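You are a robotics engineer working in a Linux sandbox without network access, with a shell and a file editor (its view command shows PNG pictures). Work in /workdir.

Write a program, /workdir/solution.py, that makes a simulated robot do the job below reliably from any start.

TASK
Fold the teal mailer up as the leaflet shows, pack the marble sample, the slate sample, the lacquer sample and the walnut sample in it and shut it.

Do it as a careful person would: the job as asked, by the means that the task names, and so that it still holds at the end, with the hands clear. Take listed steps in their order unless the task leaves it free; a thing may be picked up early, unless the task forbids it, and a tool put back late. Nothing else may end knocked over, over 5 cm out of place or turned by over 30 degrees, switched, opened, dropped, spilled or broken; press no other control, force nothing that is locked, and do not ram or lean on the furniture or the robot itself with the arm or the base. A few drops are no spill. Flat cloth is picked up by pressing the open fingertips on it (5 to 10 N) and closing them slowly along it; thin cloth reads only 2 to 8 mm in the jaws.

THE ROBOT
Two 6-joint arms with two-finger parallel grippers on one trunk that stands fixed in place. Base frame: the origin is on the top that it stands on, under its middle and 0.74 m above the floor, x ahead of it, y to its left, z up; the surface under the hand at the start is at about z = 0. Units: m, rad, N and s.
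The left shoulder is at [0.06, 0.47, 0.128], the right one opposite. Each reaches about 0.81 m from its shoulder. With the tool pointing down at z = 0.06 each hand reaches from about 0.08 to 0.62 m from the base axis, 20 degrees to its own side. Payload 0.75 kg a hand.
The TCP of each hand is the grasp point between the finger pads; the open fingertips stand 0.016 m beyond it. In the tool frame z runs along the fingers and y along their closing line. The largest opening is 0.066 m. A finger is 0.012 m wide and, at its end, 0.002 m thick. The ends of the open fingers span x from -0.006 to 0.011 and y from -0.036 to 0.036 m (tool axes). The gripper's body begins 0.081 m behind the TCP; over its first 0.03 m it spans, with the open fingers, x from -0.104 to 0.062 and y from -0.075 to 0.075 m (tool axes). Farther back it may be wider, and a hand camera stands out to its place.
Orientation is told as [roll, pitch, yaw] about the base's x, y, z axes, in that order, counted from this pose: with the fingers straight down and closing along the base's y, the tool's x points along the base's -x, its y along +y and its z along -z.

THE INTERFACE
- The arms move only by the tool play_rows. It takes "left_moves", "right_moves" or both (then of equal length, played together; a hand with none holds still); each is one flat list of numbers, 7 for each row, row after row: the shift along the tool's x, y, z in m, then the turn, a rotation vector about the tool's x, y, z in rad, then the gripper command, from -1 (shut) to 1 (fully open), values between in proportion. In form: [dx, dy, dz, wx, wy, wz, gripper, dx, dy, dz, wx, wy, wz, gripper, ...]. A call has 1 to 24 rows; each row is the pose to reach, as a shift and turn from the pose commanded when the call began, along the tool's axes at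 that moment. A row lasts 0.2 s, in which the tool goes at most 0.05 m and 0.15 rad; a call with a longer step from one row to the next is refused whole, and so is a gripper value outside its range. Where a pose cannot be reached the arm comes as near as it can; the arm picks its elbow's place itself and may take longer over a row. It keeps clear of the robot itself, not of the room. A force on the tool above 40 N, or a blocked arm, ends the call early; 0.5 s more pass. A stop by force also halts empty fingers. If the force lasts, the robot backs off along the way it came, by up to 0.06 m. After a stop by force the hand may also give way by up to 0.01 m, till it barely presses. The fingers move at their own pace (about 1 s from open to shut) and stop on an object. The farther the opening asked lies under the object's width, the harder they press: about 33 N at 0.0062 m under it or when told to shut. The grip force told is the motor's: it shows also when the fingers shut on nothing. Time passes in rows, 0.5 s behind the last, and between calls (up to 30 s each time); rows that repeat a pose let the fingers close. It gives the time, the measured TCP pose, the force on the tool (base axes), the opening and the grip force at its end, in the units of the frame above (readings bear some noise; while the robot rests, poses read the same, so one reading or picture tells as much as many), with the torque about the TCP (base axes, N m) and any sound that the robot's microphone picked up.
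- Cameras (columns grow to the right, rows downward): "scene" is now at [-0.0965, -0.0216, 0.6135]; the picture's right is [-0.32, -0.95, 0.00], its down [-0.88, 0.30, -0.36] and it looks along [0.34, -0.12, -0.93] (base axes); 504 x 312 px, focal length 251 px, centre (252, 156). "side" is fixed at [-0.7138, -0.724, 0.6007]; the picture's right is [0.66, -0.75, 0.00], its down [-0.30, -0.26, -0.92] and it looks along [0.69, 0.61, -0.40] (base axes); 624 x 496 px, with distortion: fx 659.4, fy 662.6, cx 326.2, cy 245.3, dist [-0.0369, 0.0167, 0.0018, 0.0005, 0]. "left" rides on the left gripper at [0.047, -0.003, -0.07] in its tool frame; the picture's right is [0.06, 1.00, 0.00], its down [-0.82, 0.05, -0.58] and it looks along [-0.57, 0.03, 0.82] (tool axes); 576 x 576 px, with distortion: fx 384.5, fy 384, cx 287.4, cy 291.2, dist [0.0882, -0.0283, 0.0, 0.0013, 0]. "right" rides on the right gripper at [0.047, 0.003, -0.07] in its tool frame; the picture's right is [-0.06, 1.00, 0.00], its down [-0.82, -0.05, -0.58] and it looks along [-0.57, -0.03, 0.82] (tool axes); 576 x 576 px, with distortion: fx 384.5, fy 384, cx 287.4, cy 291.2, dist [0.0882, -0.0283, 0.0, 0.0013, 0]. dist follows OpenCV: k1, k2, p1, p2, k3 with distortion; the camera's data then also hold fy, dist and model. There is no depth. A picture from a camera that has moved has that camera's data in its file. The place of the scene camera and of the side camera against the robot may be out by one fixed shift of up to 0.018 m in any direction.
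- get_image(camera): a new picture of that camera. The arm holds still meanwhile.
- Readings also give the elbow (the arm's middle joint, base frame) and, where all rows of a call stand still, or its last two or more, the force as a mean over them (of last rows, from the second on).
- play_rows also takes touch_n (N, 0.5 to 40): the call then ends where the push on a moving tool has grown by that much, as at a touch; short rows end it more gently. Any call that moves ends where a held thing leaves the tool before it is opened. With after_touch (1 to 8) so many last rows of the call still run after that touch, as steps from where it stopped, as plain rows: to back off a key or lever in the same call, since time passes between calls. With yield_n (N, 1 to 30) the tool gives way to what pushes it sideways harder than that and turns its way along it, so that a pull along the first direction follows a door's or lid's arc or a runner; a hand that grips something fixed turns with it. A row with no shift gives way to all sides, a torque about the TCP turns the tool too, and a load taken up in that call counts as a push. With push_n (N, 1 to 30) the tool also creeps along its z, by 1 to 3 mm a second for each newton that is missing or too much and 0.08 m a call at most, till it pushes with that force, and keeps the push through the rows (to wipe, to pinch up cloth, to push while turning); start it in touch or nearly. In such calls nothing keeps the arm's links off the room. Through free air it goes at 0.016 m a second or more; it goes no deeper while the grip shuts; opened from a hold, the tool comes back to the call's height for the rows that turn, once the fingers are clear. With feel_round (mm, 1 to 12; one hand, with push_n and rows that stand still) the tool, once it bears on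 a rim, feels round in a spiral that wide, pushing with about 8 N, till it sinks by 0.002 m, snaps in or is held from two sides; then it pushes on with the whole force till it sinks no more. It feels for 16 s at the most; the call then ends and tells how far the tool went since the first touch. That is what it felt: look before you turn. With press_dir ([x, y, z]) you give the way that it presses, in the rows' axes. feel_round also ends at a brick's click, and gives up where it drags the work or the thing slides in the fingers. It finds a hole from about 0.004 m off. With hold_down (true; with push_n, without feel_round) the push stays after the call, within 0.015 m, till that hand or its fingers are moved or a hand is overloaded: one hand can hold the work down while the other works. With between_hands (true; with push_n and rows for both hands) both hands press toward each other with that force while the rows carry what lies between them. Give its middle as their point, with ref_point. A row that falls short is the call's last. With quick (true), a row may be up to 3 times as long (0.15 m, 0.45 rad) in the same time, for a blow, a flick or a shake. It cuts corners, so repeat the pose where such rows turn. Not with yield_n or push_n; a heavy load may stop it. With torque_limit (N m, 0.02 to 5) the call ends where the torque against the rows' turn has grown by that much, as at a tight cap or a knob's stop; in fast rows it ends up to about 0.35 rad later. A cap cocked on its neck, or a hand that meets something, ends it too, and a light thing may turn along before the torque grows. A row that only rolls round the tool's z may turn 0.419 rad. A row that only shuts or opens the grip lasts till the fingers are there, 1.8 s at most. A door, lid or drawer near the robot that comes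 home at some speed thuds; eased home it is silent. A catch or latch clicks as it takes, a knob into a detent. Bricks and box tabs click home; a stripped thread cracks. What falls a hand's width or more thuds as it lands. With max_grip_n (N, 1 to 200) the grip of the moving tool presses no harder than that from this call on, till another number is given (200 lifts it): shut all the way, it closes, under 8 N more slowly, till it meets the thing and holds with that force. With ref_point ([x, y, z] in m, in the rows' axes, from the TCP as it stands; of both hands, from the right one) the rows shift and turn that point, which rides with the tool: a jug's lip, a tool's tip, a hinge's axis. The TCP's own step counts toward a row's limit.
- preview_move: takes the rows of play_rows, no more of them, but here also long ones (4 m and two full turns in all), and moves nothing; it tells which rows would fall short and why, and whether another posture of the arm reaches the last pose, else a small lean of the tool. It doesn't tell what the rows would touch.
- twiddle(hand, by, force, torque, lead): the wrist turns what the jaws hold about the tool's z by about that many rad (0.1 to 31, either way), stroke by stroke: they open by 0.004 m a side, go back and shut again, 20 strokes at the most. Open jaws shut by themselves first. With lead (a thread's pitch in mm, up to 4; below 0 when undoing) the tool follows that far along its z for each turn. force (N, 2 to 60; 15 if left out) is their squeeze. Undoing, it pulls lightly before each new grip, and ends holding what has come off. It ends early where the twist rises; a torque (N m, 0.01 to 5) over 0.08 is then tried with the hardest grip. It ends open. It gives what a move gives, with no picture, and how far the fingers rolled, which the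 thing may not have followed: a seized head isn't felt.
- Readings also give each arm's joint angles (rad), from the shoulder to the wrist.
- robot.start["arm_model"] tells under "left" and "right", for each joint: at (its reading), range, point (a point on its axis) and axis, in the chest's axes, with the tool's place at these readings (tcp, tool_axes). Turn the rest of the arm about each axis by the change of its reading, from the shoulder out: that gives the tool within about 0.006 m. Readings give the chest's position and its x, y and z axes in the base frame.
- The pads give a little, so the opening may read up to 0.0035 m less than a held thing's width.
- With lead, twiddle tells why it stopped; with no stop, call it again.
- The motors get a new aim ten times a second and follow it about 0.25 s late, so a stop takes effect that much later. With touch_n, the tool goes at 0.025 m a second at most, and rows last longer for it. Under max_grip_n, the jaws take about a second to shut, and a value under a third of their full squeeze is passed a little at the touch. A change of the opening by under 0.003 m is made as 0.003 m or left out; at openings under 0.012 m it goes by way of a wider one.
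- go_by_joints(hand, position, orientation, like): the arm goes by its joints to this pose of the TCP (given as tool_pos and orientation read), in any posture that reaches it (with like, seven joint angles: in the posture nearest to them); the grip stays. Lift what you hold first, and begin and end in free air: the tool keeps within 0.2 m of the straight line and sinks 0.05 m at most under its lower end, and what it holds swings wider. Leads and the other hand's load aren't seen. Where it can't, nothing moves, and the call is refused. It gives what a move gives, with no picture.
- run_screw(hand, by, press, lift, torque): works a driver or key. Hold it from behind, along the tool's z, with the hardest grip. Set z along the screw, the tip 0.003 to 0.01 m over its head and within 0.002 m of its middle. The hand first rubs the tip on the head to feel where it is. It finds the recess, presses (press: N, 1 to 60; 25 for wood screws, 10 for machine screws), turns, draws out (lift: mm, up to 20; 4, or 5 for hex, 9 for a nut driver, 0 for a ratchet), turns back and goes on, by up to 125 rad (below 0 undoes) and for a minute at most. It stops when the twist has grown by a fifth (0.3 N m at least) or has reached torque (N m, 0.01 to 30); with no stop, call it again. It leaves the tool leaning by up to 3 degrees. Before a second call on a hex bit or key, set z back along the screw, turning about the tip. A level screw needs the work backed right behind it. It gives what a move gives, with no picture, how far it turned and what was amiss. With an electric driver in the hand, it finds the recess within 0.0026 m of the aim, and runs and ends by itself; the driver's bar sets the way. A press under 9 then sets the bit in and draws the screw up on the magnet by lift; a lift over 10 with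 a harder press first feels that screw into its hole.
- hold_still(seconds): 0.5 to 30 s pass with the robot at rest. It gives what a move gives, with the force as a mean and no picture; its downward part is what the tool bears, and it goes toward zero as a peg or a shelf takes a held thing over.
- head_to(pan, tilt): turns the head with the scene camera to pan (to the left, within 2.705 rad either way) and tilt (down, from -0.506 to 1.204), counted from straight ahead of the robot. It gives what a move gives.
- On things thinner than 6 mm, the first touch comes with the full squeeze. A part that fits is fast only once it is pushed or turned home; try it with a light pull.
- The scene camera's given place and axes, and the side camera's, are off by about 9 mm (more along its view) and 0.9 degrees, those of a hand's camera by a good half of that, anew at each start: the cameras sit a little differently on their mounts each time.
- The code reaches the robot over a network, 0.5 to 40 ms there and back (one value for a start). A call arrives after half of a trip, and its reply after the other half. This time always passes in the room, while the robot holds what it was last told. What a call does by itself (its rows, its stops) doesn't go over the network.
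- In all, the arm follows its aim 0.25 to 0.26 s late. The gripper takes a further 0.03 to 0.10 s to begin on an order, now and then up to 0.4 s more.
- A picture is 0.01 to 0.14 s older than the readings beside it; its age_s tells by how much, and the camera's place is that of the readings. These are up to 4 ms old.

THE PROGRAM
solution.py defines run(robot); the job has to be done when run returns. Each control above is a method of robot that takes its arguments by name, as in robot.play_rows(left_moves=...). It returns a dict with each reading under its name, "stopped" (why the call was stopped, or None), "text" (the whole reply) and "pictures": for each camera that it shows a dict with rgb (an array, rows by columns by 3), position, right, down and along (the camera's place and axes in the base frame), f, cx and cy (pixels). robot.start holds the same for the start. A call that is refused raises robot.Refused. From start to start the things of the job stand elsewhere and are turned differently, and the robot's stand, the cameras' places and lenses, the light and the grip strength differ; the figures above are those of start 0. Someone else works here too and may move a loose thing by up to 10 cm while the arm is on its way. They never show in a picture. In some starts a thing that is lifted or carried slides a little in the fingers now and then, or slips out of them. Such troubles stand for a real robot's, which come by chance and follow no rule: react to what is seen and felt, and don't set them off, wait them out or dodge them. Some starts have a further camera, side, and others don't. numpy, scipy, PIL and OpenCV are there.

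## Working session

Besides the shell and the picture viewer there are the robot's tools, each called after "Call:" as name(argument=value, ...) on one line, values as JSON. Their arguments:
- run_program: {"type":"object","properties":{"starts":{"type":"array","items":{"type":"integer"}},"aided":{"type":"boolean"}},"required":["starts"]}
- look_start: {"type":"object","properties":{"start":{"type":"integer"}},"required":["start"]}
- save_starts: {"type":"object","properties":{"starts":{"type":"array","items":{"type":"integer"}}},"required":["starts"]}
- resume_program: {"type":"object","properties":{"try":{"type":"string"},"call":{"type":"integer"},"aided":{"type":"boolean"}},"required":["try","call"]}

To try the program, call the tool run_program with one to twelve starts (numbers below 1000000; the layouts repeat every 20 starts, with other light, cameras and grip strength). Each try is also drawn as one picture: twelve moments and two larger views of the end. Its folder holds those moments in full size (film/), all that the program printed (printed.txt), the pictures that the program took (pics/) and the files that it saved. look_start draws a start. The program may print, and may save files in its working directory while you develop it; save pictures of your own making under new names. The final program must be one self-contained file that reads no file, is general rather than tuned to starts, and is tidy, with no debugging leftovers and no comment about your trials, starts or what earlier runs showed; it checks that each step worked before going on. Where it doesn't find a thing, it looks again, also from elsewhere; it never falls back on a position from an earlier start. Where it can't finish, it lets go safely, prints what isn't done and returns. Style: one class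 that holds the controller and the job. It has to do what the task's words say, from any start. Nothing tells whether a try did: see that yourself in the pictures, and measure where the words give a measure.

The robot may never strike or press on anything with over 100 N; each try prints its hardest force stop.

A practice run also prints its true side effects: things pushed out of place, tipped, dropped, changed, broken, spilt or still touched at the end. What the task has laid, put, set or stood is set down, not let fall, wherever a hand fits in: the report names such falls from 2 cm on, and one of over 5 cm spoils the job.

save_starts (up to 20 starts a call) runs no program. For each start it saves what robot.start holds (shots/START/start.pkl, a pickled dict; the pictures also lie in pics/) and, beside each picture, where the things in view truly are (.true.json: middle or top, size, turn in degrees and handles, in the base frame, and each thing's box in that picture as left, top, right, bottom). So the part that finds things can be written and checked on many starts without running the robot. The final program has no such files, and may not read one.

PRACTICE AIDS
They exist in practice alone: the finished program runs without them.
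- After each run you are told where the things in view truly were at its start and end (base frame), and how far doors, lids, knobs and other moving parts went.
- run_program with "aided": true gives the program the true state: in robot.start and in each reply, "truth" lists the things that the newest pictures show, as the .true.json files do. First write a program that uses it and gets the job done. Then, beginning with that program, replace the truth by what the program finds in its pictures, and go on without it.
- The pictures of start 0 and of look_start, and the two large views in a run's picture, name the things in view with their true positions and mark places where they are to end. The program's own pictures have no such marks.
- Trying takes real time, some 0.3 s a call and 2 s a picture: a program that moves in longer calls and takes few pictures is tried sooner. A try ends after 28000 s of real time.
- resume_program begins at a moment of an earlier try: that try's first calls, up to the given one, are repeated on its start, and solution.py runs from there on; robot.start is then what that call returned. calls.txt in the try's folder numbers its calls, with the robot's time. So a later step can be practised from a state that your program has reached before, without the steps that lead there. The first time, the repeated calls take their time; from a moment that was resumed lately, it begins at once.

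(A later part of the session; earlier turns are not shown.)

View /tmp/m.png

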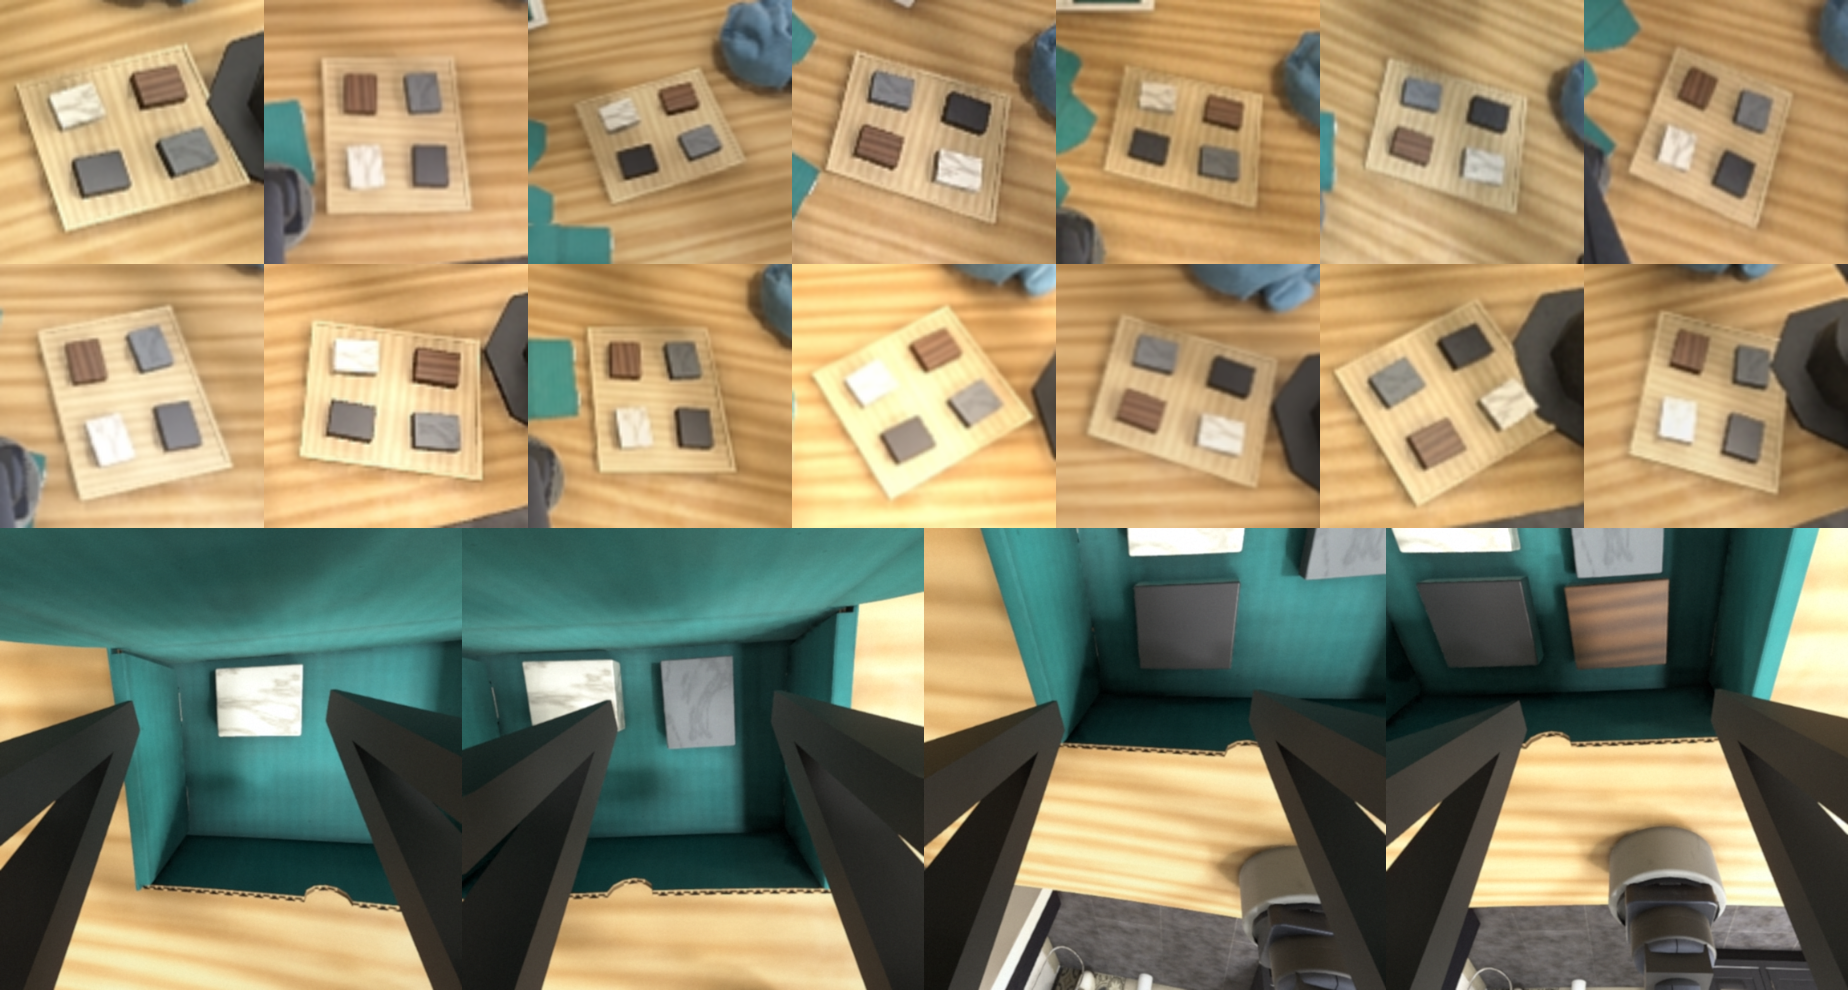

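```bash
cd /workdir/src; wc -l *.py *.sh; cat a_head.py a2_tables.py
```

```text
   26 a2_tables.py
  268 a_head.py
  283 b_arms.py
  193 c_eyes.py
  398 d_job.py
   76 dev.py
   11 draw.py
   58 fake.py
   12 lay.py
   41 rp.py
   20 tv1.py
   18 tv2.py
    4 mk.sh
 1408 total
"""Fold the teal mailer, pack the four samples in it and shut it.

Mailer frame: origin under the middle of the floor panel, u toward the lid, v to the left, z up.
Hinge angles and hand attitudes are in degrees; lengths are in metres unless they pass through mm().
"""
import re
from types import SimpleNamespace

import cv2
import numpy as np
from scipy.spatial import cKDTree
from scipy.spatial.transform import Rotation

array, norm, rad, deg = np.array, np.linalg.norm, np.radians, np.degrees
X, Y, Z = np.eye(3)

HANDS = ('left', 'right')
OTHER = {'left': 'right', 'right': 'left'}
SIDE = {'left': 1, 'right': -1}
JOINTS = [0, 1, 3, 4, 5, 6]
FRICTION = array([.0045, .026, .008, 0, 0, .002])  # rad by which each joint trails its command
STIFFNESS = array([95., 265, 200, 25, 45, 10])  # N m per rad
PACE = array([12, 12, 10, 7, 7, 6])  # rows per rad in free air
TIP = array([.005, 0, .016])  # middle of the fingertips in the tool frame
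JAW = .066
CARD = .003
CREASE = 2.4  # N m per rad for each metre of fold line
FREE = np.zeros(3)

# Where each quantity sits in the estimated state.
OFFSET = {'left': slice(0, 6), 'right': slice(6, 12)}
MOUNT = {'left': slice(12, 18), 'right': slice(18, 24), 'scene': slice(24, 30)}
PLACE = slice(30, 33)
FOLDS = slice(33, 49)


def mm(*values):
    return array(values, float) / 1000


def unit(vector):
    return vector / norm(vector, axis=-1, keepdims=True)


def dot(a, b):
    return (a * b).sum(-1)


def pose(rotation=np.eye(3), position=(0, 0, 0)):
    frame = np.eye(4)
    frame[:3, :3], frame[:3, 3] = rotation, position
    return frame


def shift(vector):
    return pose(position=vector)


def spin(vector):
    return cv2.Rodrigues(np.asarray(vector, float))[0]


def turn(axis, angle, point):
    rotation = spin(axis * angle)
    return pose(rotation, point - rotation @ point)


def place(x, y, yaw):
    return pose(spin(Z * rad(yaw)), (x, y, 0))


def inverse(frame):
    return pose(frame[:3, :3].T, -frame[:3, :3].T @ frame[:3, 3])


def at(frame, points):
    return np.asarray(points, float) @ frame[:3, :3].T + frame[:3, 3]


def gap(a, b):
    """Shift and rotation vector that lead from pose a to pose b."""
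    return np.r_[b[:3, 3] - a[:3, 3], Rotation.from_matrix(b[:3, :3] @ a[:3, :3].T).as_rotvec()]


def blend(a, b, share):
    step = gap(a, b) * share
    return pose(spin(step[3:]) @ a[:3, :3], a[:3, 3] + step[:3])


def ramp(value, knots):
    """Interpolate the rows of a table by its first column."""
    first, *columns = array(knots, float).T
    return [np.interp(value, first, column) for column in columns]


def to_segment(points, a, b):
    share = np.clip((points - a) @ (b - a) / ((b - a) @ (b - a)), 0, 1)
    return norm(points - a - share[:, None] * (b - a), axis=1)


def tool(point, along, closing, spot=TIP):
    """Tool pose that puts a spot of the hand at a point, given the fingers' direction and closing line."""
    z = unit(along)
    y = unit(closing - z * (z @ closing))
    rotation = np.c_[np.cross(y, z), y, z]
    return pose(rotation, point - rotation @ spot)


def slant(tilt, heading):
    tilt, heading = rad(tilt), rad(heading)
    return array([np.sin(tilt) * np.cos(heading), np.sin(tilt) * np.sin(heading), -np.cos(tilt)])


def attitude(point, tilt, heading, roll, finger=0.):
    """Tool pose with the fingers tilted from straight down toward a heading; at roll 0 they close in that plane."""
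    along = slant(tilt, heading)
    return tool(point, along, spin(along * rad(roll)) @ slant(tilt + 90, heading), TIP + Y * finger)


def touching(point, normal, tilt, heading, roll, opening=0.):
    """Like attitude, but it is the fingertips' corner nearest to a surface that lies at the point."""
    frame = attitude(point, tilt, heading, roll)
    toward = np.tanh(-3 * frame[:3, :3].T @ normal)
    return frame @ shift(-toward * (.006, opening / 2 + .002, 0))


def hand_balls(opening):
    """Centres and radii of balls that cover a hand, in its tool frame."""
    finger = ((1, 10, 7), (4, -6, 12), (8, -25, 18), (12, -48, 25))
    fingers = [(4, side * (opening * 500 + y), z, radius) for side in (1, -1) for y, z, radius in finger]
    rail = [(0, y, -80, 23) for y in range(-60, 61, 20)]
    cameras = [(44, 0, -72, 22), (-100, 0, -118, 42), (-62, 0, -120, 35)]
    return mm(*fingers, *rail, *cameras, *[(0, 0, z, 44) for z in (-120, -155, -190)])


def die_cut():
    """The mailer's panels: parent, hinge and outline as they lie in the flat blank."""
    def mirrored(half):
        return half + [(u, -v) for u, v in half[::-1]]

    table = {
        'floor': (None, (0, 0), Y, mirrored([(61.5, 98.3), (-61.3, 98.3)])),
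        'front wall': ('floor', (-61.3, 0), Y, mirrored([(-61.3, 95), (-124, 95), (-124, 11), (-117, 8), (-113, 2)])),
        'back wall': ('floor', (61.5, 0), -Y, mirrored([(124.6, 95), (61.5, 95)])),
        'lid': ('back wall', (124.6, 0), -Y, mirrored([(244.1, 87), (124.6, 87)])),
        'tuck flap': ('lid', (244.1, 0), -Y, mirrored([(302, 65), (299.5, 74), (293, 80.5), (284, 83), (244.1, 83)]))}
    ear = [(122, 95), (120.5, 129), (107, 152), (64.5, 152), (64.5, 95)]
    wing = [(238, 87), (220, 141), (177, 141), (160, 131), (147, 120), (136, 108), (128, 95), (127, 87)]
    for side, sign in SIDE.items():
        for name, parent, hinge, outline in (
                ('front ear', 'front wall', 95, [(-u, v) for u, v in ear[::-1]]),
                ('back ear', 'back wall', 95, ear),
                ('lid wing', 'lid', 87, wing),
                ('outer wall', 'floor', 98.3, [(62, 98.3), (62, 161.3), (-62, 161.3), (-62, 98.3)]),
                ('wall top', f'{side} outer wall', 161.3, [(60, 161.3), (60, 168.1), (-60, 168.1), (-60, 161.3)]),
                ('inner wall', f'{side} wall top', 168.1, [(59, 168.1), (56, 226), (-56, 226), (-59, 168.1)])):
            table[f'{side} {name}'] = (parent, (0, sign * hinge), sign * X, [(u, sign * v) for u, v in outline[::sign]])
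    return {name: SimpleNamespace(parent=parent, hinge=mm(*hinge, 1.5), axis=axis, outline=mm(*outline),
                                  inward=np.cross(axis, Z), length=np.ptp(mm(*outline) @ axis[:2]))
            for name, (parent, hinge, axis, outline) in table.items()}


PANELS = die_cut()
HINGES = list(PANELS)[1:]


def unfold(box, angles):
    """For each panel, the transform that takes it from the flat blank to where these hinge angles put it."""
    frames = {'floor': box}
    for name in HINGES:
        panel = PANELS[name]
        frames[name] = frames[panel.parent] @ turn(panel.axis, rad(angles.get(name, 0)), panel.hinge)
    return frames


def hangs_on(name, hinge):
    return name is not None and (name == hinge or hangs_on(PANELS[name].parent, hinge))


def borders(outline):
    """Lines that bound an outline, padded to a common count."""
    hull = cv2.convexHull(np.float32(outline))[:, 0].astype(float)
    outward = unit((np.roll(hull, -1, 0) - hull)[:, ::-1] * (1, -1))
    return np.resize(np.c_[outward, -dot(outward, hull)], (10, 3))


def rim():
    """Points along all outlines, with their panel, their outward direction and whether the card is cut there."""
    rows = []
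    for index, (name, panel) in enumerate(PANELS.items()):
        folds = [PANELS[hinge] for hinge in HINGES if name in (hinge, PANELS[hinge].parent)]
        corners = np.c_[panel.outline, np.full(len(panel.outline), CARD / 2)]
        sense = np.sign(cv2.contourArea(np.float32(panel.outline), True))
        for a, b in zip(corners, np.roll(corners, -1, 0)):
            count = int(norm(b - a) / .006)
            for point in a + np.outer(np.arange(count) + .5, b - a) / max(count, 1):
                cut = all(abs((point - fold.hinge) @ fold.inward) > .001 for fold in folds)
                on_tab = 'inner' in name and cut and .016 < abs(point[0]) < .049
                if not on_tab:
                    rows.append((index, point, sense * np.cross(unit(b - a), Z), cut))
    panel, point, outward, cut = map(array, zip(*rows))
    moved_by = array([[hangs_on(name, hinge) for hinge in HINGES] for name in PANELS])[panel]
    return SimpleNamespace(panel=panel, point=point, outward=outward, cut=cut, moved_by=moved_by)


BORDERS = array([borders(panel.outline) for panel in PANELS.values()])
RIM = rim()


def beside_panels(local):
    """How far points, given in each panel's own frame, lie outside that panel's outline."""
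    return (local[..., :2] @ BORDERS[..., :2].transpose(0, 2, 1) + BORDERS[:, None, :, 2]).max(2)


def in_panel_frames(frames, points):
    return (points - frames[:, None, :3, 3]) @ frames[:, :3, :3]


def first_hit(frames, eye, points, own):
    """Share of the way from the eye to each point at which the ray meets another panel than its own."""
    start, end = in_panel_frames(frames, eye[None]), in_panel_frames(frames, points)
    share = (CARD / 2 - start[..., 2]) / (end[..., 2] - start[..., 2] + 1e-12)
    met = (beside_panels(start + share[..., None] * (end - start)) < .001) & (share > 0)
    met[own, np.arange(len(points))] = False
    return np.where(met, share, np.inf).min(0)


def project(view, camera, points):
    """Pixels and depths of points in a picture without distortion."""
    local = at(inverse(camera), points)
    depth = np.maximum(local[..., 2], 1e-3)
    return local[..., :2] / depth[..., None] * view.f + view.centre, depth


def sample(image, pixels):
    """Values of an image between its pixels; zero outside it."""
    grid = np.float32(np.clip(pixels, -9, 9999))
    if not grid.size:
        return np.zeros(grid.shape[:-1] + image.shape[2:], image.dtype)
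    return cv2.remap(image, grid, None, cv2.INTER_LINEAR) if grid.ndim == 3 else sample(image, grid[None])[0]


def tealness(rgb):
    red, green, blue = np.moveaxis(rgb, -1, 0)
    return (green - red - abs(blue - green) / 2) / (rgb.mean(-1) + 10)


def teal_edges(rgb):
    """Pixels and outward normals of the places where teal ends against cut card, wood or paper."""
    green_over_red = rgb[..., 1] - rgb[..., 0]
    slope = np.dstack([cv2.Sobel(green_over_red, cv2.CV_32F, *order) for order in ((1, 0), (0, 1))])
    strength = norm(slope, axis=2)
    rows, columns = np.nonzero(cv2.Canny(np.int16(slope[..., 0]), np.int16(slope[..., 1]), 25, 40, L2gradient=True))
    pixels, outward = np.c_[columns, rows].astype(float), -unit(slope[rows, columns])
    before, middle, after = (sample(strength, pixels + step * outward) for step in (-1, 0, 1))
    pixels += outward * np.clip((after - before) / np.maximum(4 * middle - 2 * (before + after), 1), -.7, .7)[:, None]
    inside, keep = sample(rgb, pixels - 2.5 * outward), False
    for distance in (1.5, 3.5):
        outside = sample(rgb, pixels + distance * outward)
        warm = outside[:, 0] > np.maximum(1.08 * outside[:, 1] + 3, 40)
        redder = (outside[:, 0] > inside[:, 0] + 14) & (tealness(outside) < tealness(inside) - .25)
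        keep |= (tealness(inside) > .28) & (warm | redder)
    return pixels[keep], outward[keep]


def twists(points, axes):
    """Turns about axes through points, as velocity of the origin and angular velocity."""
    return np.c_[np.cross(points, axes), axes]


# Back wall angle -> angle of the gripped ear, slant of the fingers in the ear's plane.
EAR_RISING = [(0, 52, 15), (15, 46, 20), (30, 34, 26), (45, 16, 33), (60, 0, 37), (75, -12, 40), (90, -20, 42)]
EAR_FOLDING = [(50, 3, 35), (90, -20, 42), (141, -26, 46), (158, -41, 42)]

# Flap angle -> spot that is pushed (u, v in the flat blank) and the hand's tilt, heading and roll.
PUSHES = {
    'front wall': [(100, -113, -72, 45, -6, 180), (146, -113, -72, 32, -6, 180), (160, -113, -72, 28, -6, 180)],
    'right back ear': [(19, 79.5, -145, 34, 76, 144), (65, 79.5, -138, 34, 56, 150), (148, 79.5, -138, 31, 50, 115)],
    'right front ear': [(-16, -79.5, -145, 30, 49, -128), (65, -79.5, -135, 30, 63, -106),
                        (140, -79.5, -135, 35, 98, -85)],
    'left back ear': [(-16, 79.5, 145, 53, -92, -23), (65, 79.5, 138, 47, -90, -1), (148, 79.5, 138, 48, -75, -4)],
    'left front ear': [(-16, -79.5, 145, 20, -72, 102), (65, -79.5, 135, 21, -90, 91), (140, -79.5, 135, 38, -92, 90)],
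    'left lid wing': [(0, 190, 133, 70, -96, 86), (70, 190, 130, 71, -95, 86), (145, 190, 128, 70, -90, 86)],
    'right lid wing': [(0, 190, -133, 72, 98, 96), (70, 190, -130, 72, 96, 93), (145, 190, -128, 73, 89, 92)]}

# Angles of outer wall, wall top and inner wall; the finger's reach along the inner wall; the hand's tilt and
# forward lean; its opening; its push inward and downward.
SIDE_RISING = [(0, 0, 36, 46, 44, 0, 0, 0, 0), (0, 6, 42, 46, 45, 0, 0, 1, 0), (20, 11, 50, 44, 45, 0, 0, 1.5, 0),
               (50, 12, 52, 42, 45, 0, 0, 2, 1), (70, 12, 52, 42, 45, 0, 0, 2, 1)]
SIDE_CORNER = [(22, 0, 26, 4, 48, 0, 10, 0, 0), (45, 2, 26, 4, 52, 0, 22, 1, 0), (70, 4, 28, 4, 55, 0, 24, 2, 0),
               (90, 10, 30, 4, 55, 0, 24, 5, 2), (90, 45, 35, 4, 55, 0, 24, 9, 9), (90, 70, 35, 4, 55, 0, 24, 7, 16),
               (90, 90, 35, 7, 55, 0, 23, 5, 20)]
SIDE_PINCH = [SIDE_CORNER[-1], (90, 89, 37, 12, 40, 9, 66, 5, 5), (90, 88, 42, 20, 16, 20, 66, 4, 3),
              (90, 88, 50, 42, 4, 26, 66, 3, 1), (90, 90, 68, 35, 0, 26, 66, 1, 0)]
```

```bash
cd /workdir/src; cat b_arms.py
```

```text
class MailerPacker:
    """Two-arm controller, tracker of the mailer's shape, and the job itself."""

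    def __init__(s, robot):
        s.robot, s.last, s.arm = robot, robot.start, {}
        s.chance = np.random.default_rng(0)
        s.state = np.zeros(FOLDS.stop)
        spread = np.r_[[.025] * 12, ([.004] * 3 + [.012] * 3) * 2, [.012] * 3 + [.015] * 3, .1, .1, .5, [.005] * 16]
        s.doubt = np.diag(spread ** 2)
        s.box, s.angle = np.eye(4), dict.fromkeys(HINGES, 0.)
        s.holds, s.agreement = dict.fromkeys(HANDS), {}
        s.clicks, s.carrying, s.packed = 0, False, []
        chest = array(robot.start['chest position'])
        for h in HANDS:
            model = robot.start['arm_model'][h]
            home = pose(Rotation.from_matrix(array(model['tool_axes']).T).as_matrix(), model['tcp'] + chest)
            s.arm[h] = SimpleNamespace(
                zero=array(model['at'])[JOINTS], range=array(model['range'])[JOINTS], home=home,
                point=array(model['point'])[JOINTS] + chest, axis=unit(array(model['axis'])[JOINTS]),
                lags=[], opening=robot.start[f'{h}_grip_width'])
            s.resync(h)
            s.arm[h].seen_at = s.arm[h].q

    # ------------------------------------------------------------------ kinematics

    def chain(s, h, q):
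        """Tool pose, and a point and the axis of each joint, at joint angles q."""
        arm, frame, points, axes = s.arm[h], np.eye(4), np.empty((6, 3)), np.empty((6, 3))
        for i in range(6):
            points[i], axes[i] = at(frame, arm.point[i]), frame[:3, :3] @ arm.axis[i]
            frame = frame @ turn(arm.axis[i], q[i] - arm.zero[i], arm.point[i])
        return frame @ arm.home, points, axes

    def forward(s, h, q):
        return s.chain(h, q)[0]

    def jacobian(s, h, q):
        frame, points, axes = s.chain(h, q)
        return frame, twists(points - frame[:3, 3], axes).T

    def solve(s, h, goal, q):
        """Joint angles near q that reach a pose, and by how much they miss it."""
        weight = array([1, 1, 1, .2, .2, .2])
        for _ in range(40):
            frame, jacobian = s.jacobian(h, q)
            error, jacobian = gap(frame, goal) * weight, jacobian * weight[:, None]
            if norm(error) < 3e-5:
                break
            step = jacobian.T @ np.linalg.solve(jacobian @ jacobian.T + 5e-5 * np.eye(6), error)
            q = np.clip(q + step * .4 / max(abs(step).max(), .4), *s.arm[h].range.T)
        return q, norm(error)

    def posture(s, h, goal):
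        """Joint angles for a pose with the wrist not flipped, and by how much they miss it."""
        wrist = at(goal, -.2 * Z) - s.arm[h].point[0]
        waist = np.arctan2(wrist[1], wrist[0]) * s.arm[h].axis[0][2]
        found = [s.solve(h, goal, array([waist, .2, 1.9, 0, 1, roll])) for roll in (0, -2, 2)]
        return min(found, key=lambda one: one[1] * 1e3 + abs(one[0][3]) + (one[0][4] < 0))

    def reading(s, h):
        rotation = Rotation.from_euler('xyz', s.last[f'{h}_orientation']).as_matrix() @ np.diag([-1., 1, -1])
        return pose(rotation, s.last[f'{h}_tool_pos'])

    def motors(s, h):
        return s.solve(h, s.reading(h), array(s.last[f'{h}_joint angles'])[JOINTS])[0]

    def offset(s, h):
        return s.state[OFFSET[h]]

    def where(s, h):
        """Where the tool truly is: the motors' reading corrected by the estimated joint offsets."""
        return s.forward(h, s.motors(h) + s.offset(h))

    def width(s, h):
        return s.last[f'{h}_grip_width']

    # ------------------------------------------------------------------ motion

    def resync(s, h):
        arm = s.arm[h]
        arm.aim, arm.q, arm.goal, arm.load = s.reading(h), s.motors(h), s.where(h), FREE
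        arm.slack, arm.trim, arm.drag, arm.lead = np.zeros((4, 6))

    def command(s, h, goal, opening, load):
        """The pose to ask for so that the soft arm stands at the goal while it exerts the load."""
        arm = s.arm[h]
        arm.load = arm.load if load is None else array(load, float)
        arm.opening = arm.opening if opening is None else opening
        true = s.solve(h, goal, arm.q + s.offset(h))[0]
        q = true - s.offset(h)
        arm.trim = arm.trim * np.exp(-abs(q - arm.q) / .03)
        arm.slack = np.clip(arm.slack + (q - arm.q) / .004, -1, 1)
        arm.q, arm.goal, arm.drag = q, goal, FRICTION * arm.slack
        arm.drag[1] *= max(.15, norm((at(goal, -.2 * Z) - arm.point[1])[:2]) - .05)
        total, weights = np.zeros(6), np.full(6, .3)
        for near, valid, lag in arm.lags:
            weight = valid * (np.exp(-(q - near) ** 2 @ (1, 6, 3, 3, 2, .3) / .8) + .02)
            total, weights = total + weight * lag, weights + weight
        strain = s.jacobian(h, true)[1][:3].T @ arm.load / STIFFNESS
        arm.lead = arm.drag + total / weights + arm.trim + strain
        return s.forward(h, q + arm.lead), arm.opening

    def play(s, **paths):
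        """Move the hands together along paths of (pose, opening, load); None keeps an opening or a load."""
        rows, before = {h: [] for h in paths}, {h: s.arm[h].aim for h in paths}
        for index in range(max(map(len, paths.values()))):
            aims = {h: s.command(h, *path[min(index, len(path) - 1)]) for h, path in paths.items()}
            steps = array([gap(before[h], aims[h][0]) for h in paths])
            parts = 1 + int(max(norm(steps[:, :3], axis=1).max() / .048, norm(steps[:, 3:], axis=1).max() / .145))
            for h, (aim, opening) in aims.items():
                rows[h] += [(blend(before[h], aim, (part + 1) / parts), opening) for part in range(parts)]
                before[h] = aim
        s.send(rows)

    def send(s, rows):
        while count := len(next(iter(rows.values()))):
            moves = {}
            for h in rows:
                arm, moves[f'{h}_moves'] = s.arm[h], []
                for aim, opening in rows[h][:24]:
                    grip = np.clip(2 * opening / JAW - 1, -1, 1)
                    moves[f'{h}_moves'] += np.r_[gap(np.eye(4), inverse(arm.aim) @ aim), grip].tolist()
                arm.aim = aim
            s.note(s.robot.play_rows(**moves))
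            stop, done = s.last['stopped'], 24
            if stop and 'left the tool' in s.last['text'] and not s.carrying:
                done = int(re.search(r'stopped in row (\d+)', s.last['text'])[1]) - 1
                rows = {h: rows.get(h, [(s.arm[h].aim, s.arm[h].opening)] * count) for h in HANDS}
                for h in HANDS:
                    s.arm[h].aim = s.reading(h)
            elif stop:
                for h in HANDS:
                    s.resync(h)
                raise RuntimeError(stop)
            for h, short in re.findall(r'(left|right) hand out of reach.*?short by ([\d.]+) m', s.last['text']):
                if float(short) > .008:
                    s.resync(h)
                    raise RuntimeError(f'the {h} hand cannot get there')
            rows = {h: rows[h][done:] for h in rows}

    def note(s, reply):
        s.last = reply
        s.clicks += sum(line.count('click') for line in reply['text'].splitlines() if line.startswith('heard'))

    def wait(s, seconds):
        s.note(s.robot.hold_still(seconds=seconds))

    def go(s, h, goal, opening=None, load=None, step=.035, repeat=0, learn=True):
        """Move in a straight line; in free air this also learns how the joints lag here."""
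        arm, before = s.arm[h], s.motors(h)
        way = gap(arm.goal, goal)
        count = max(1, int(np.ceil(max(norm(way[:3]) / step, norm(way[3:]) / min(.11, step * 8)))))
        shares = np.minimum(np.arange(1, count + repeat + 1) / count, 1)
        s.play(**{h: [(blend(arm.goal, goal, share), opening, load) for share in shares]})
        q = s.motors(h)
        lag = arm.q + arm.lead - q - arm.drag
        if learn and not arm.load.any() and abs(lag).max() < .06:
            moved = (abs(q - before) > .004) & ((q - before) * arm.slack > 0)
            arm.lags = arm.lags[-60:] + [(q, moved | (FRICTION == 0), lag)]

    def arrived(s, h):
        return norm(gap(s.where(h), s.arm[h].goal)[:3]) < .0012

    def reach(s, h, goal, **how):
        """Go to a pose in free air and trim away what the joints' friction leaves over."""
        arm = s.arm[h]
        s.go(h, goal, **how)
        for _ in range(3):
            if s.arrived(h):
                break
            error = arm.q - s.motors(h)
            overshot = (error * arm.slack < 0) & (abs(error) > .002) & (FRICTION > 0)
            arm.slack = np.where(overshot, np.sign(error), arm.slack)
            trailing = (error * arm.slack > 0) | (FRICTION == 0)
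            arm.trim = np.where(overshot, 0, arm.trim + .8 * error * trailing)
            s.play(**{h: [(arm.goal, None, None)]})

    def insist(s, h):
        """Push on against a springy thing until the hand is where it should be."""
        arm = s.arm[h]
        for _ in range(3):
            if s.arrived(h):
                break
            arm.trim = arm.trim + .9 * (arm.q - s.motors(h))
            s.play(**{h: [(arm.goal, None, None)]})

    def move_by(s, h, vector, **how):
        """Shift a hand along the mailer's axes and stop pushing."""
        s.go(h, shift(s.box[:3, :3] @ vector) @ s.arm[h].goal, load=FREE, learn=False, **how)

    def draw_back(s, h, distance, **how):
        s.go(h, s.arm[h].goal @ shift(-distance * Z), load=FREE, learn=False, **how)

    def jaws(s, h, opening):
        s.go(h, s.arm[h].goal, opening, repeat=3, learn=False)

    def let_go(s, h, opening=.04, back=.06):
        s.draw_back(h, 0)
        s.jaws(h, opening)
        s.draw_back(h, back)

    def lean_on(s, h, force):
        """Press down where the hand stands, as hard as asked but short of the robot's force stop."""
        arm, load = s.arm[h], min(force, 6)
        arm.q, arm.goal, arm.trim = s.motors(h), s.where(h), np.zeros(6)
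        arm.slack = -np.tanh(s.jacobian(h, arm.q + s.offset(h))[1][2] / .02)
        while True:
            s.play(**{h: [(arm.goal, None, -load * Z)]})
            felt = norm(s.last[f'{h}_wrist_force'])
            if load >= force or felt > 29:
                return
            load = min(force, load + 6, load + (33 - felt) / 1.3)

    def bear(s, h, goal, force):
        """Come down on a surface and press on it; tells how much higher than thought it is."""
        s.reach(h, shift(.012 * Z) @ goal)
        s.go(h, shift(-.001 * Z) @ goal, load=-6 * Z, step=.005)
        height = s.where(h)[2, 3] - goal[2, 3]
        s.lean_on(h, force)
        return height

    # ------------------------------------------------------------------ routes through free air

    def body(s, h, q, opening):
        """Centres and radii of balls that cover the hand and the forearm."""
        (frame, joints, _), balls = s.chain(h, q), hand_balls(opening)
        forearm = np.linspace(at(frame, -.2 * Z), joints[2], 8)
        return np.r_[at(frame, balls[:, :3]), forearm], np.r_[balls[:, 3], [.04] * 8]

    def clearance(s, h, table=0.):
        """A function that tells how much room an arm has from the mailer, the room, the robot and its limits."""
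        frames, other = array(list(unfold(s.box, s.angle).values())), s.arm[OTHER[h]]
        others, sizes = s.body(OTHER[h], other.q + s.offset(OTHER[h]), other.opening)
        foot = s.arm[h].point[0]

        def room(q, opening):
            points, radii = s.body(h, q, opening)
            x, y, z = points.T
            local = in_panel_frames(frames, points)
            mailer = np.hypot(beside_panels(local).clip(0), local[..., 2] - CARD / 2).min(0)
            clutter = z - table - .06 * (abs(y - .2) > .32)
            mast = to_segment(points, 0 * Z, array([-.1, 0, .6])) - .05
            leaflet = np.max([.39 + .35 * z - x, z - .27, abs(y - .13) - .33], 0)
            from_foot = np.hypot(x - foot[0], y - foot[1])
            own_base = np.maximum(from_foot - .07, z - .16) + (np.arange(len(z)) >= len(z) - 6)
            other_arm = (norm(points[:, None] - others, axis=2) - sizes).min(1) - .01
            nearest = np.min([mailer, clutter, mast, leaflet, own_base, other_arm], 0) - radii
            limits = .2 * min(2.75 - q[2], q[4] - .1, 3.05 - abs(q[5]))
            return min(nearest.min(), limits, from_foot[-8] - .12)
        return room

    def travel(s, h, goal, opening=0.):
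        """Go to a pose by a joint-space route that keeps clear of everything."""
        arm, room, width = s.arm[h], s.clearance(h), max(opening, s.arm[h].opening)
        start, (end, miss) = arm.q + s.offset(h), s.posture(h, goal)
        if miss > .01:
            raise RuntimeError(f'the {h} hand cannot reach that far')
        low, high = arm.range.T
        first, last = room(start, width), room(end, width)

        def route(vias):
            knots = [start, *np.clip(vias, low + .1, high - .1), end]
            return np.concatenate([np.linspace(a, b, 2 + int(max(abs(b - a) * PACE)))[1:]
                                   for a, b in zip(knots, knots[1:])])

        def crowding(vias):
            path = route(vias)
            gained = np.arange(len(path)) * .008
            wanted = np.minimum(first + gained + .008, last + gained[::-1]).clip(max=.03)
            return ((wanted - [room(q, width) for q in path]).clip(0) ** 2).sum() * 1e4, .01 * len(path)

        best = np.linspace(start, end, 4)[1:3]
        least = crowding(best)
        for _ in range(300):
            if least[0] < .15:
                break
            stray = s.chance.normal(size=(s.chance.integers(1, 3), 6)) * (.25, .25, .25, .4, .3, .6) * s.chance.random()
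            if sum(cost := crowding(best + stray)) < sum(least):
                best, least = best + stray, cost
        s.routed(h, least, first, last)  # dev
        s.play(**{h: [(s.forward(h, q), opening, FREE) for q in route(best)]})
```

```bash
cd /workdir/src; cat c_eyes.py
```

```text
    # ------------------------------------------------------------------ seeing

    def picture(s, camera):
        return s.robot.get_image(camera=camera)['pictures'][camera]

    def snap(s, camera):
        """Take a picture, undistort it and find its teal edges."""
        shot = s.picture(camera)
        f, centre = shot['f'], array([shot['cx'], shot['cy']])
        lens = array([[f, 0, centre[0]], [0, shot.get('fy', f), centre[1]], [0, 0, 1]])
        ideal = array([[f, 0, centre[0]], [0, f, centre[1]], [0, 0, 1]])
        rgb = cv2.undistort(np.float32(shot['rgb']), lens, array(shot.get('dist', [0.] * 5)), None, ideal)
        axes = Rotation.from_matrix(np.c_[shot['right'], shot['down'], shot['along']]).as_matrix()
        view = SimpleNamespace(camera=camera, f=f, centre=centre, mount=pose(axes, shot['position']), q=None,
                               rgb=cv2.GaussianBlur(rgb, (0, 0), .5 if camera == 'scene' else 1.))
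        if camera in HANDS:
            view.q, view.mount = s.motors(camera), inverse(s.reading(camera)) @ view.mount
        view.clear = s.clear_of_robot(view)
        pixels, outward = teal_edges(view.rgb)
        keep = sample(view.clear, pixels) > .5
        view.edges = cKDTree(np.r_[np.c_[pixels, 25 * outward][keep], [[1e4, 0, 25, 0]]])
        view.teal = np.where(tealness(view.rgb) > .3, 1, -1. * (view.rgb.max(2) > 100)).astype(np.float32)
        return view

    def camera_pose(s, view, state):
        error = state[MOUNT[view.camera]]
        mount = view.mount @ pose(spin(error[3:]), error[:3])
        return mount if view.q is None else s.forward(view.camera, view.q + state[OFFSET[view.camera]]) @ mount

    def clear_of_robot(s, view):
        """Mask of the pixels that neither a hand nor a forearm covers."""
        clear, camera = np.float32(view.rgb.max(2) > 0), s.camera_pose(view, s.state)
        clear = cv2.erode(clear, np.ones((7, 7)), borderValue=0)
        for h in HANDS:
            if h == view.camera:
                for side in (1, -1):
                    corners = [(x, side * (s.width(h) * 500 + y), z) for x, y, z in
                               ((-4, -1, 18), (12, -1, 18), (-26, 26, -46), (30, 26, -46), (30, 0, -46))]
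                    pixels = project(view, camera, at(s.where(h), mm(*corners)))[0].clip(-3000, 3000)
                    cv2.fillConvexPoly(clear, cv2.convexHull(np.int32(np.r_[pixels, pixels + (side * 200, 600)])), 0)
                continue
            centres, radii = s.body(h, s.motors(h) + s.offset(h), s.width(h))
            for pixel, depth, radius in zip(*project(view, camera, centres), radii):
                if depth > radius:
                    cv2.circle(clear, np.int32(pixel).tolist(), int(.85 * view.f * radius / depth), 0, -1)
        return clear

    @staticmethod
    def shape(state):
        """The mailer's pose and hinge angles in a state."""
        x, y, yaw = state[PLACE]
        return place(x, y, deg(yaw)), dict(zip(HINGES, deg(state[FOLDS])))

    @staticmethod
    def rim_in(view, camera, frames, chosen):
        """Where rim points show: their place, the way across the edge, and the width of cut card seen there."""
        panel = frames[RIM.panel[chosen]]
        point = (panel[:, :3, :3] @ RIM.point[chosen, :, None])[..., 0] + panel[:, :3, 3]
        outward = (panel[:, :3, :3] @ RIM.outward[chosen, :, None])[..., 0]
        ray = unit(point - camera[:3, 3])
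        face = -panel[:, :3, 2] * np.sign(dot(ray, panel[:, :3, 2]))[:, None]
        across = unit(np.cross(ray, np.cross(face, outward)) + 1e-9)
        point = point + CARD / 2 * np.where(RIM.cut[chosen, None], face, across)
        pixels, depth = project(view, camera, point)
        return point, across, pixels, depth, -dot(ray, outward) * RIM.cut[chosen] * CARD * view.f / depth

    def visible(s, view, camera, frames):
        """The rim points at which this view should show a teal edge."""
        point, across, pixels, depth, cut_width = s.rim_in(view, camera, frames, slice(None))
        shown = np.nonzero((sample(view.clear, pixels) > .5) & (depth > .03))[0]
        point, depth, own, eye = point[shown], depth[shown], RIM.panel[shown], camera[:3, 3]
        hidden = first_hit(frames, eye, point, own) < 1 - .002 / depth
        behind = first_hit(frames, eye, point + across[shown] * (.003 + 2 * depth / view.f)[:, None], own)
        return shown[~hidden & ((behind == np.inf) | (cut_width[shown] > .7) & (behind > 1 + .004 / depth))]

    def compare(s, view, state, frames, chosen):
        """Distances of rim points from the nearest like edges, and how the state would change them, in metres."""
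        camera = s.camera_pose(view, state)
        point, across, pixels, depth, _ = s.rim_in(view, camera, frames, chosen)
        step = project(view, camera, point + 1e-4 * across)[0] - pixels
        sideways = np.cross(across, point - camera[:3, 3])
        along = unit(project(view, camera, point + 1e-4 * unit(sideways))[0] - pixels)
        normal = unit(step - along * dot(step, along)[:, None])
        scale = 1e-4 / dot(step, normal)
        nearest = view.edges.data[view.edges.query(np.c_[pixels, 25 * normal])[1]]
        error = dot(nearest[:, :2] - pixels, normal) * scale
        apart = np.maximum(abs(error), (norm(nearest[:, :2] - pixels, axis=1) - 2) * scale)
        apart[dot(nearest[:, 2:], normal) < 21] = 1
        effect, change = np.c_[across, np.cross(point, across)], np.zeros((len(point), len(state)))
        change[:, PLACE] = np.c_[across[:, :2], effect @ twists(frames[:1, :3, 3], [Z])[0]]
        hinges = array([(at(frame, panel.hinge), frame[:3, :3] @ panel.axis)
                        for frame, panel in zip(frames, PANELS.values())])[1:]
        change[:, FOLDS] = effect @ twists(hinges[:, 0], hinges[:, 1]).T * RIM.moved_by[chosen]
        axes = camera[:3, :3].T
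        change[:, MOUNT[view.camera]] = -np.c_[across @ axes.T, effect @ twists(camera[:3, 3], axes).T]
        if view.q is not None:
            change[:, OFFSET[view.camera]] = -effect @ twists(*s.chain(view.camera, view.q)[1:]).T
        return SimpleNamespace(error=error, apart=apart, change=change, noise=np.hypot(.0005, .45 * scale),
                               known=abs(sample(view.teal, pixels + 4 * normal)))

    def fit(s, views, state, reach):
        """Fit the model to the views from a first guess, matching edges ever more strictly."""
        certainty = np.linalg.inv(s.doubt)
        for round_, share in enumerate(reach * array([1, .8, .55, .35, .2, .1, .05, .02, 0, 0])):
            frames = array(list(unfold(*s.shape(state)).values()))
            if round_ % 4 == 0:
                chosen = [s.visible(view, s.camera_pose(view, state), frames) for view in views]
            information, pull, score, agreement = certainty.copy(), certainty @ (s.state - state), 0, {}
            for view, points in zip(views, chosen):
                seen, trust = s.compare(view, state, frames, points), .12 if view.q is None else .3
                variance = seen.noise ** 2 + share ** 2 * dot(seen.change @ s.doubt, seen.change)
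                weight = trust / variance * np.exp(-seen.apart ** 2 / (8 * variance))
                # Each picture may also be a little off as a whole.
                wobble = seen.change[:, MOUNT[view.camera]] * ([.0005] * 3 + [.002] * 3)
                spare = np.linalg.solve(np.eye(6) + wobble.T * weight @ wobble, wobble.T * weight)
                weighed = seen.change.T * weight - seen.change.T * weight @ wobble @ spare
                information += weighed @ seen.change
                pull += weighed @ seen.error
                matched = np.exp(-(seen.apart / (2 * seen.noise)) ** 2)
                score += trust * (matched - .3 * np.maximum(seen.known, matched)).sum() * 2
                agreement[view.camera] = (matched.sum() + 1) / (np.maximum(seen.known, matched).sum() + 2)
            state = state + np.linalg.solve(information, pull)
        score -= (state - s.state) @ certainty @ (state - s.state) / 2
        return SimpleNamespace(state=state, information=information, score=score, agreement=agreement)

    def search(s, view, spread):
        """Find the mailer, in its present shape, as the pose that best covers the teal in the scene picture."""
        camera, frames = s.camera_pose(view, s.state), array(list(unfold(s.box, s.angle).values()))
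        point, across = s.rim_in(view, camera, frames, slice(None))[:2]
        outline = first_hit(frames, camera[:3, 3], point + .008 * across, RIM.panel) == np.inf
        inside = at(inverse(s.box), point - .008 * across)[::4]
        outside = at(inverse(s.box), point + .008 * across)[outline][::2]
        teal, best = cv2.GaussianBlur(view.teal, (0, 0), 2), s.state[None, PLACE]

        def cover(poses, points):
            flat = (points[:, 0] + 1j * points[:, 1]) * np.exp(1j * poses[:, 2:]) + poses[:, :1] + 1j * poses[:, 1:2]
            placed = np.dstack([flat.real, flat.imag, np.broadcast_to(points[:, 2], flat.shape)])
            return sample(teal, project(view, camera, placed)[0]).mean(1)

        for share in (1, .3, .15, .07, .03):
            poses = np.r_[best, np.resize(best, (3000, 3)) + s.chance.uniform(-1, 1, (3000, 3)) * spread * share]
            best = poses[np.argsort(.6 * cover(poses, outside) - cover(poses, inside))[:20]]
        return best[0]

    def suppose(s, index, value, spread):
        s.state[index] = value
        s.doubt[index, :] = s.doubt[:, index] = 0
        s.doubt[index, index] = spread ** 2

    def expect(s, name, angle, spread):
        """Tell the tracker roughly where a flap that has been worked on now stands."""
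        s.suppose(FOLDS.start + HINGES.index(name), rad(angle), rad(spread))
        s.angle[name] = angle

    def expect_box(s, box, spread):
        for index, value in enumerate(gap(np.eye(4), box)[[0, 1, 5]]):
            s.suppose(PLACE.start + index, value, spread * (1, 1, 7)[index])
        s.box = box

    def look(s, *hands, drift=.003):
        """Update the mailer's pose and shape, and the arms' calibration, from the scene and these hands' cameras."""
        s.absorb([s.snap(camera) for camera in ('scene', *hands)], drift)

    def absorb(s, views, drift):
        growth = np.zeros(len(s.state))
        growth[PLACE] = (drift * array([1, 1, 7])) ** 2
        growth[FOLDS] = [(drift * (12 if abs(s.angle[name]) > 4 else 3)) ** 2 for name in HINGES]
        for view in views:
            if view.q is not None:
                arm = s.arm[view.camera]
                growth[OFFSET[view.camera]] = (abs(view.q - arm.seen_at) + .05) * mm(1, 1, 1.5, 3, 3, 3) ** 2
                arm.seen_at = view.q
        s.doubt += np.diag(growth)
        fits = [s.fit(views, s.state, 1)]
        loose = np.diag(s.doubt)[FOLDS].max() > rad(6) ** 2
        if loose or min(fits[0].agreement.values()) < .55:
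            guesses = s.chance.multivariate_normal(s.state, s.doubt, 10)
            fits += [s.fit(views, guess, .6) for guess in guesses]
        best = max(fits, key=lambda one: one.score)
        if best.agreement.get('scene', 1) < .45:
            kept = s.state.copy(), s.doubt.copy()
            x, y, yaw = s.search(views[0], (.15, .15, .8))
            s.expect_box(place(x, y, deg(yaw)), .008)
            moved = s.fit(views, s.state, 1)
            best = moved if moved.score > best.score + 3 else best
            s.state, s.doubt = kept
        s.fitted(views, best)  # dev
        s.state, s.doubt, s.agreement = best.state, np.linalg.inv(best.information), best.agreement
        s.doubt = (s.doubt + s.doubt.T) / 2
        s.box, s.angle = s.shape(s.state)
        for h in HANDS:
            s.arm[h].goal = s.forward(h, s.arm[h].q + s.offset(h))
```

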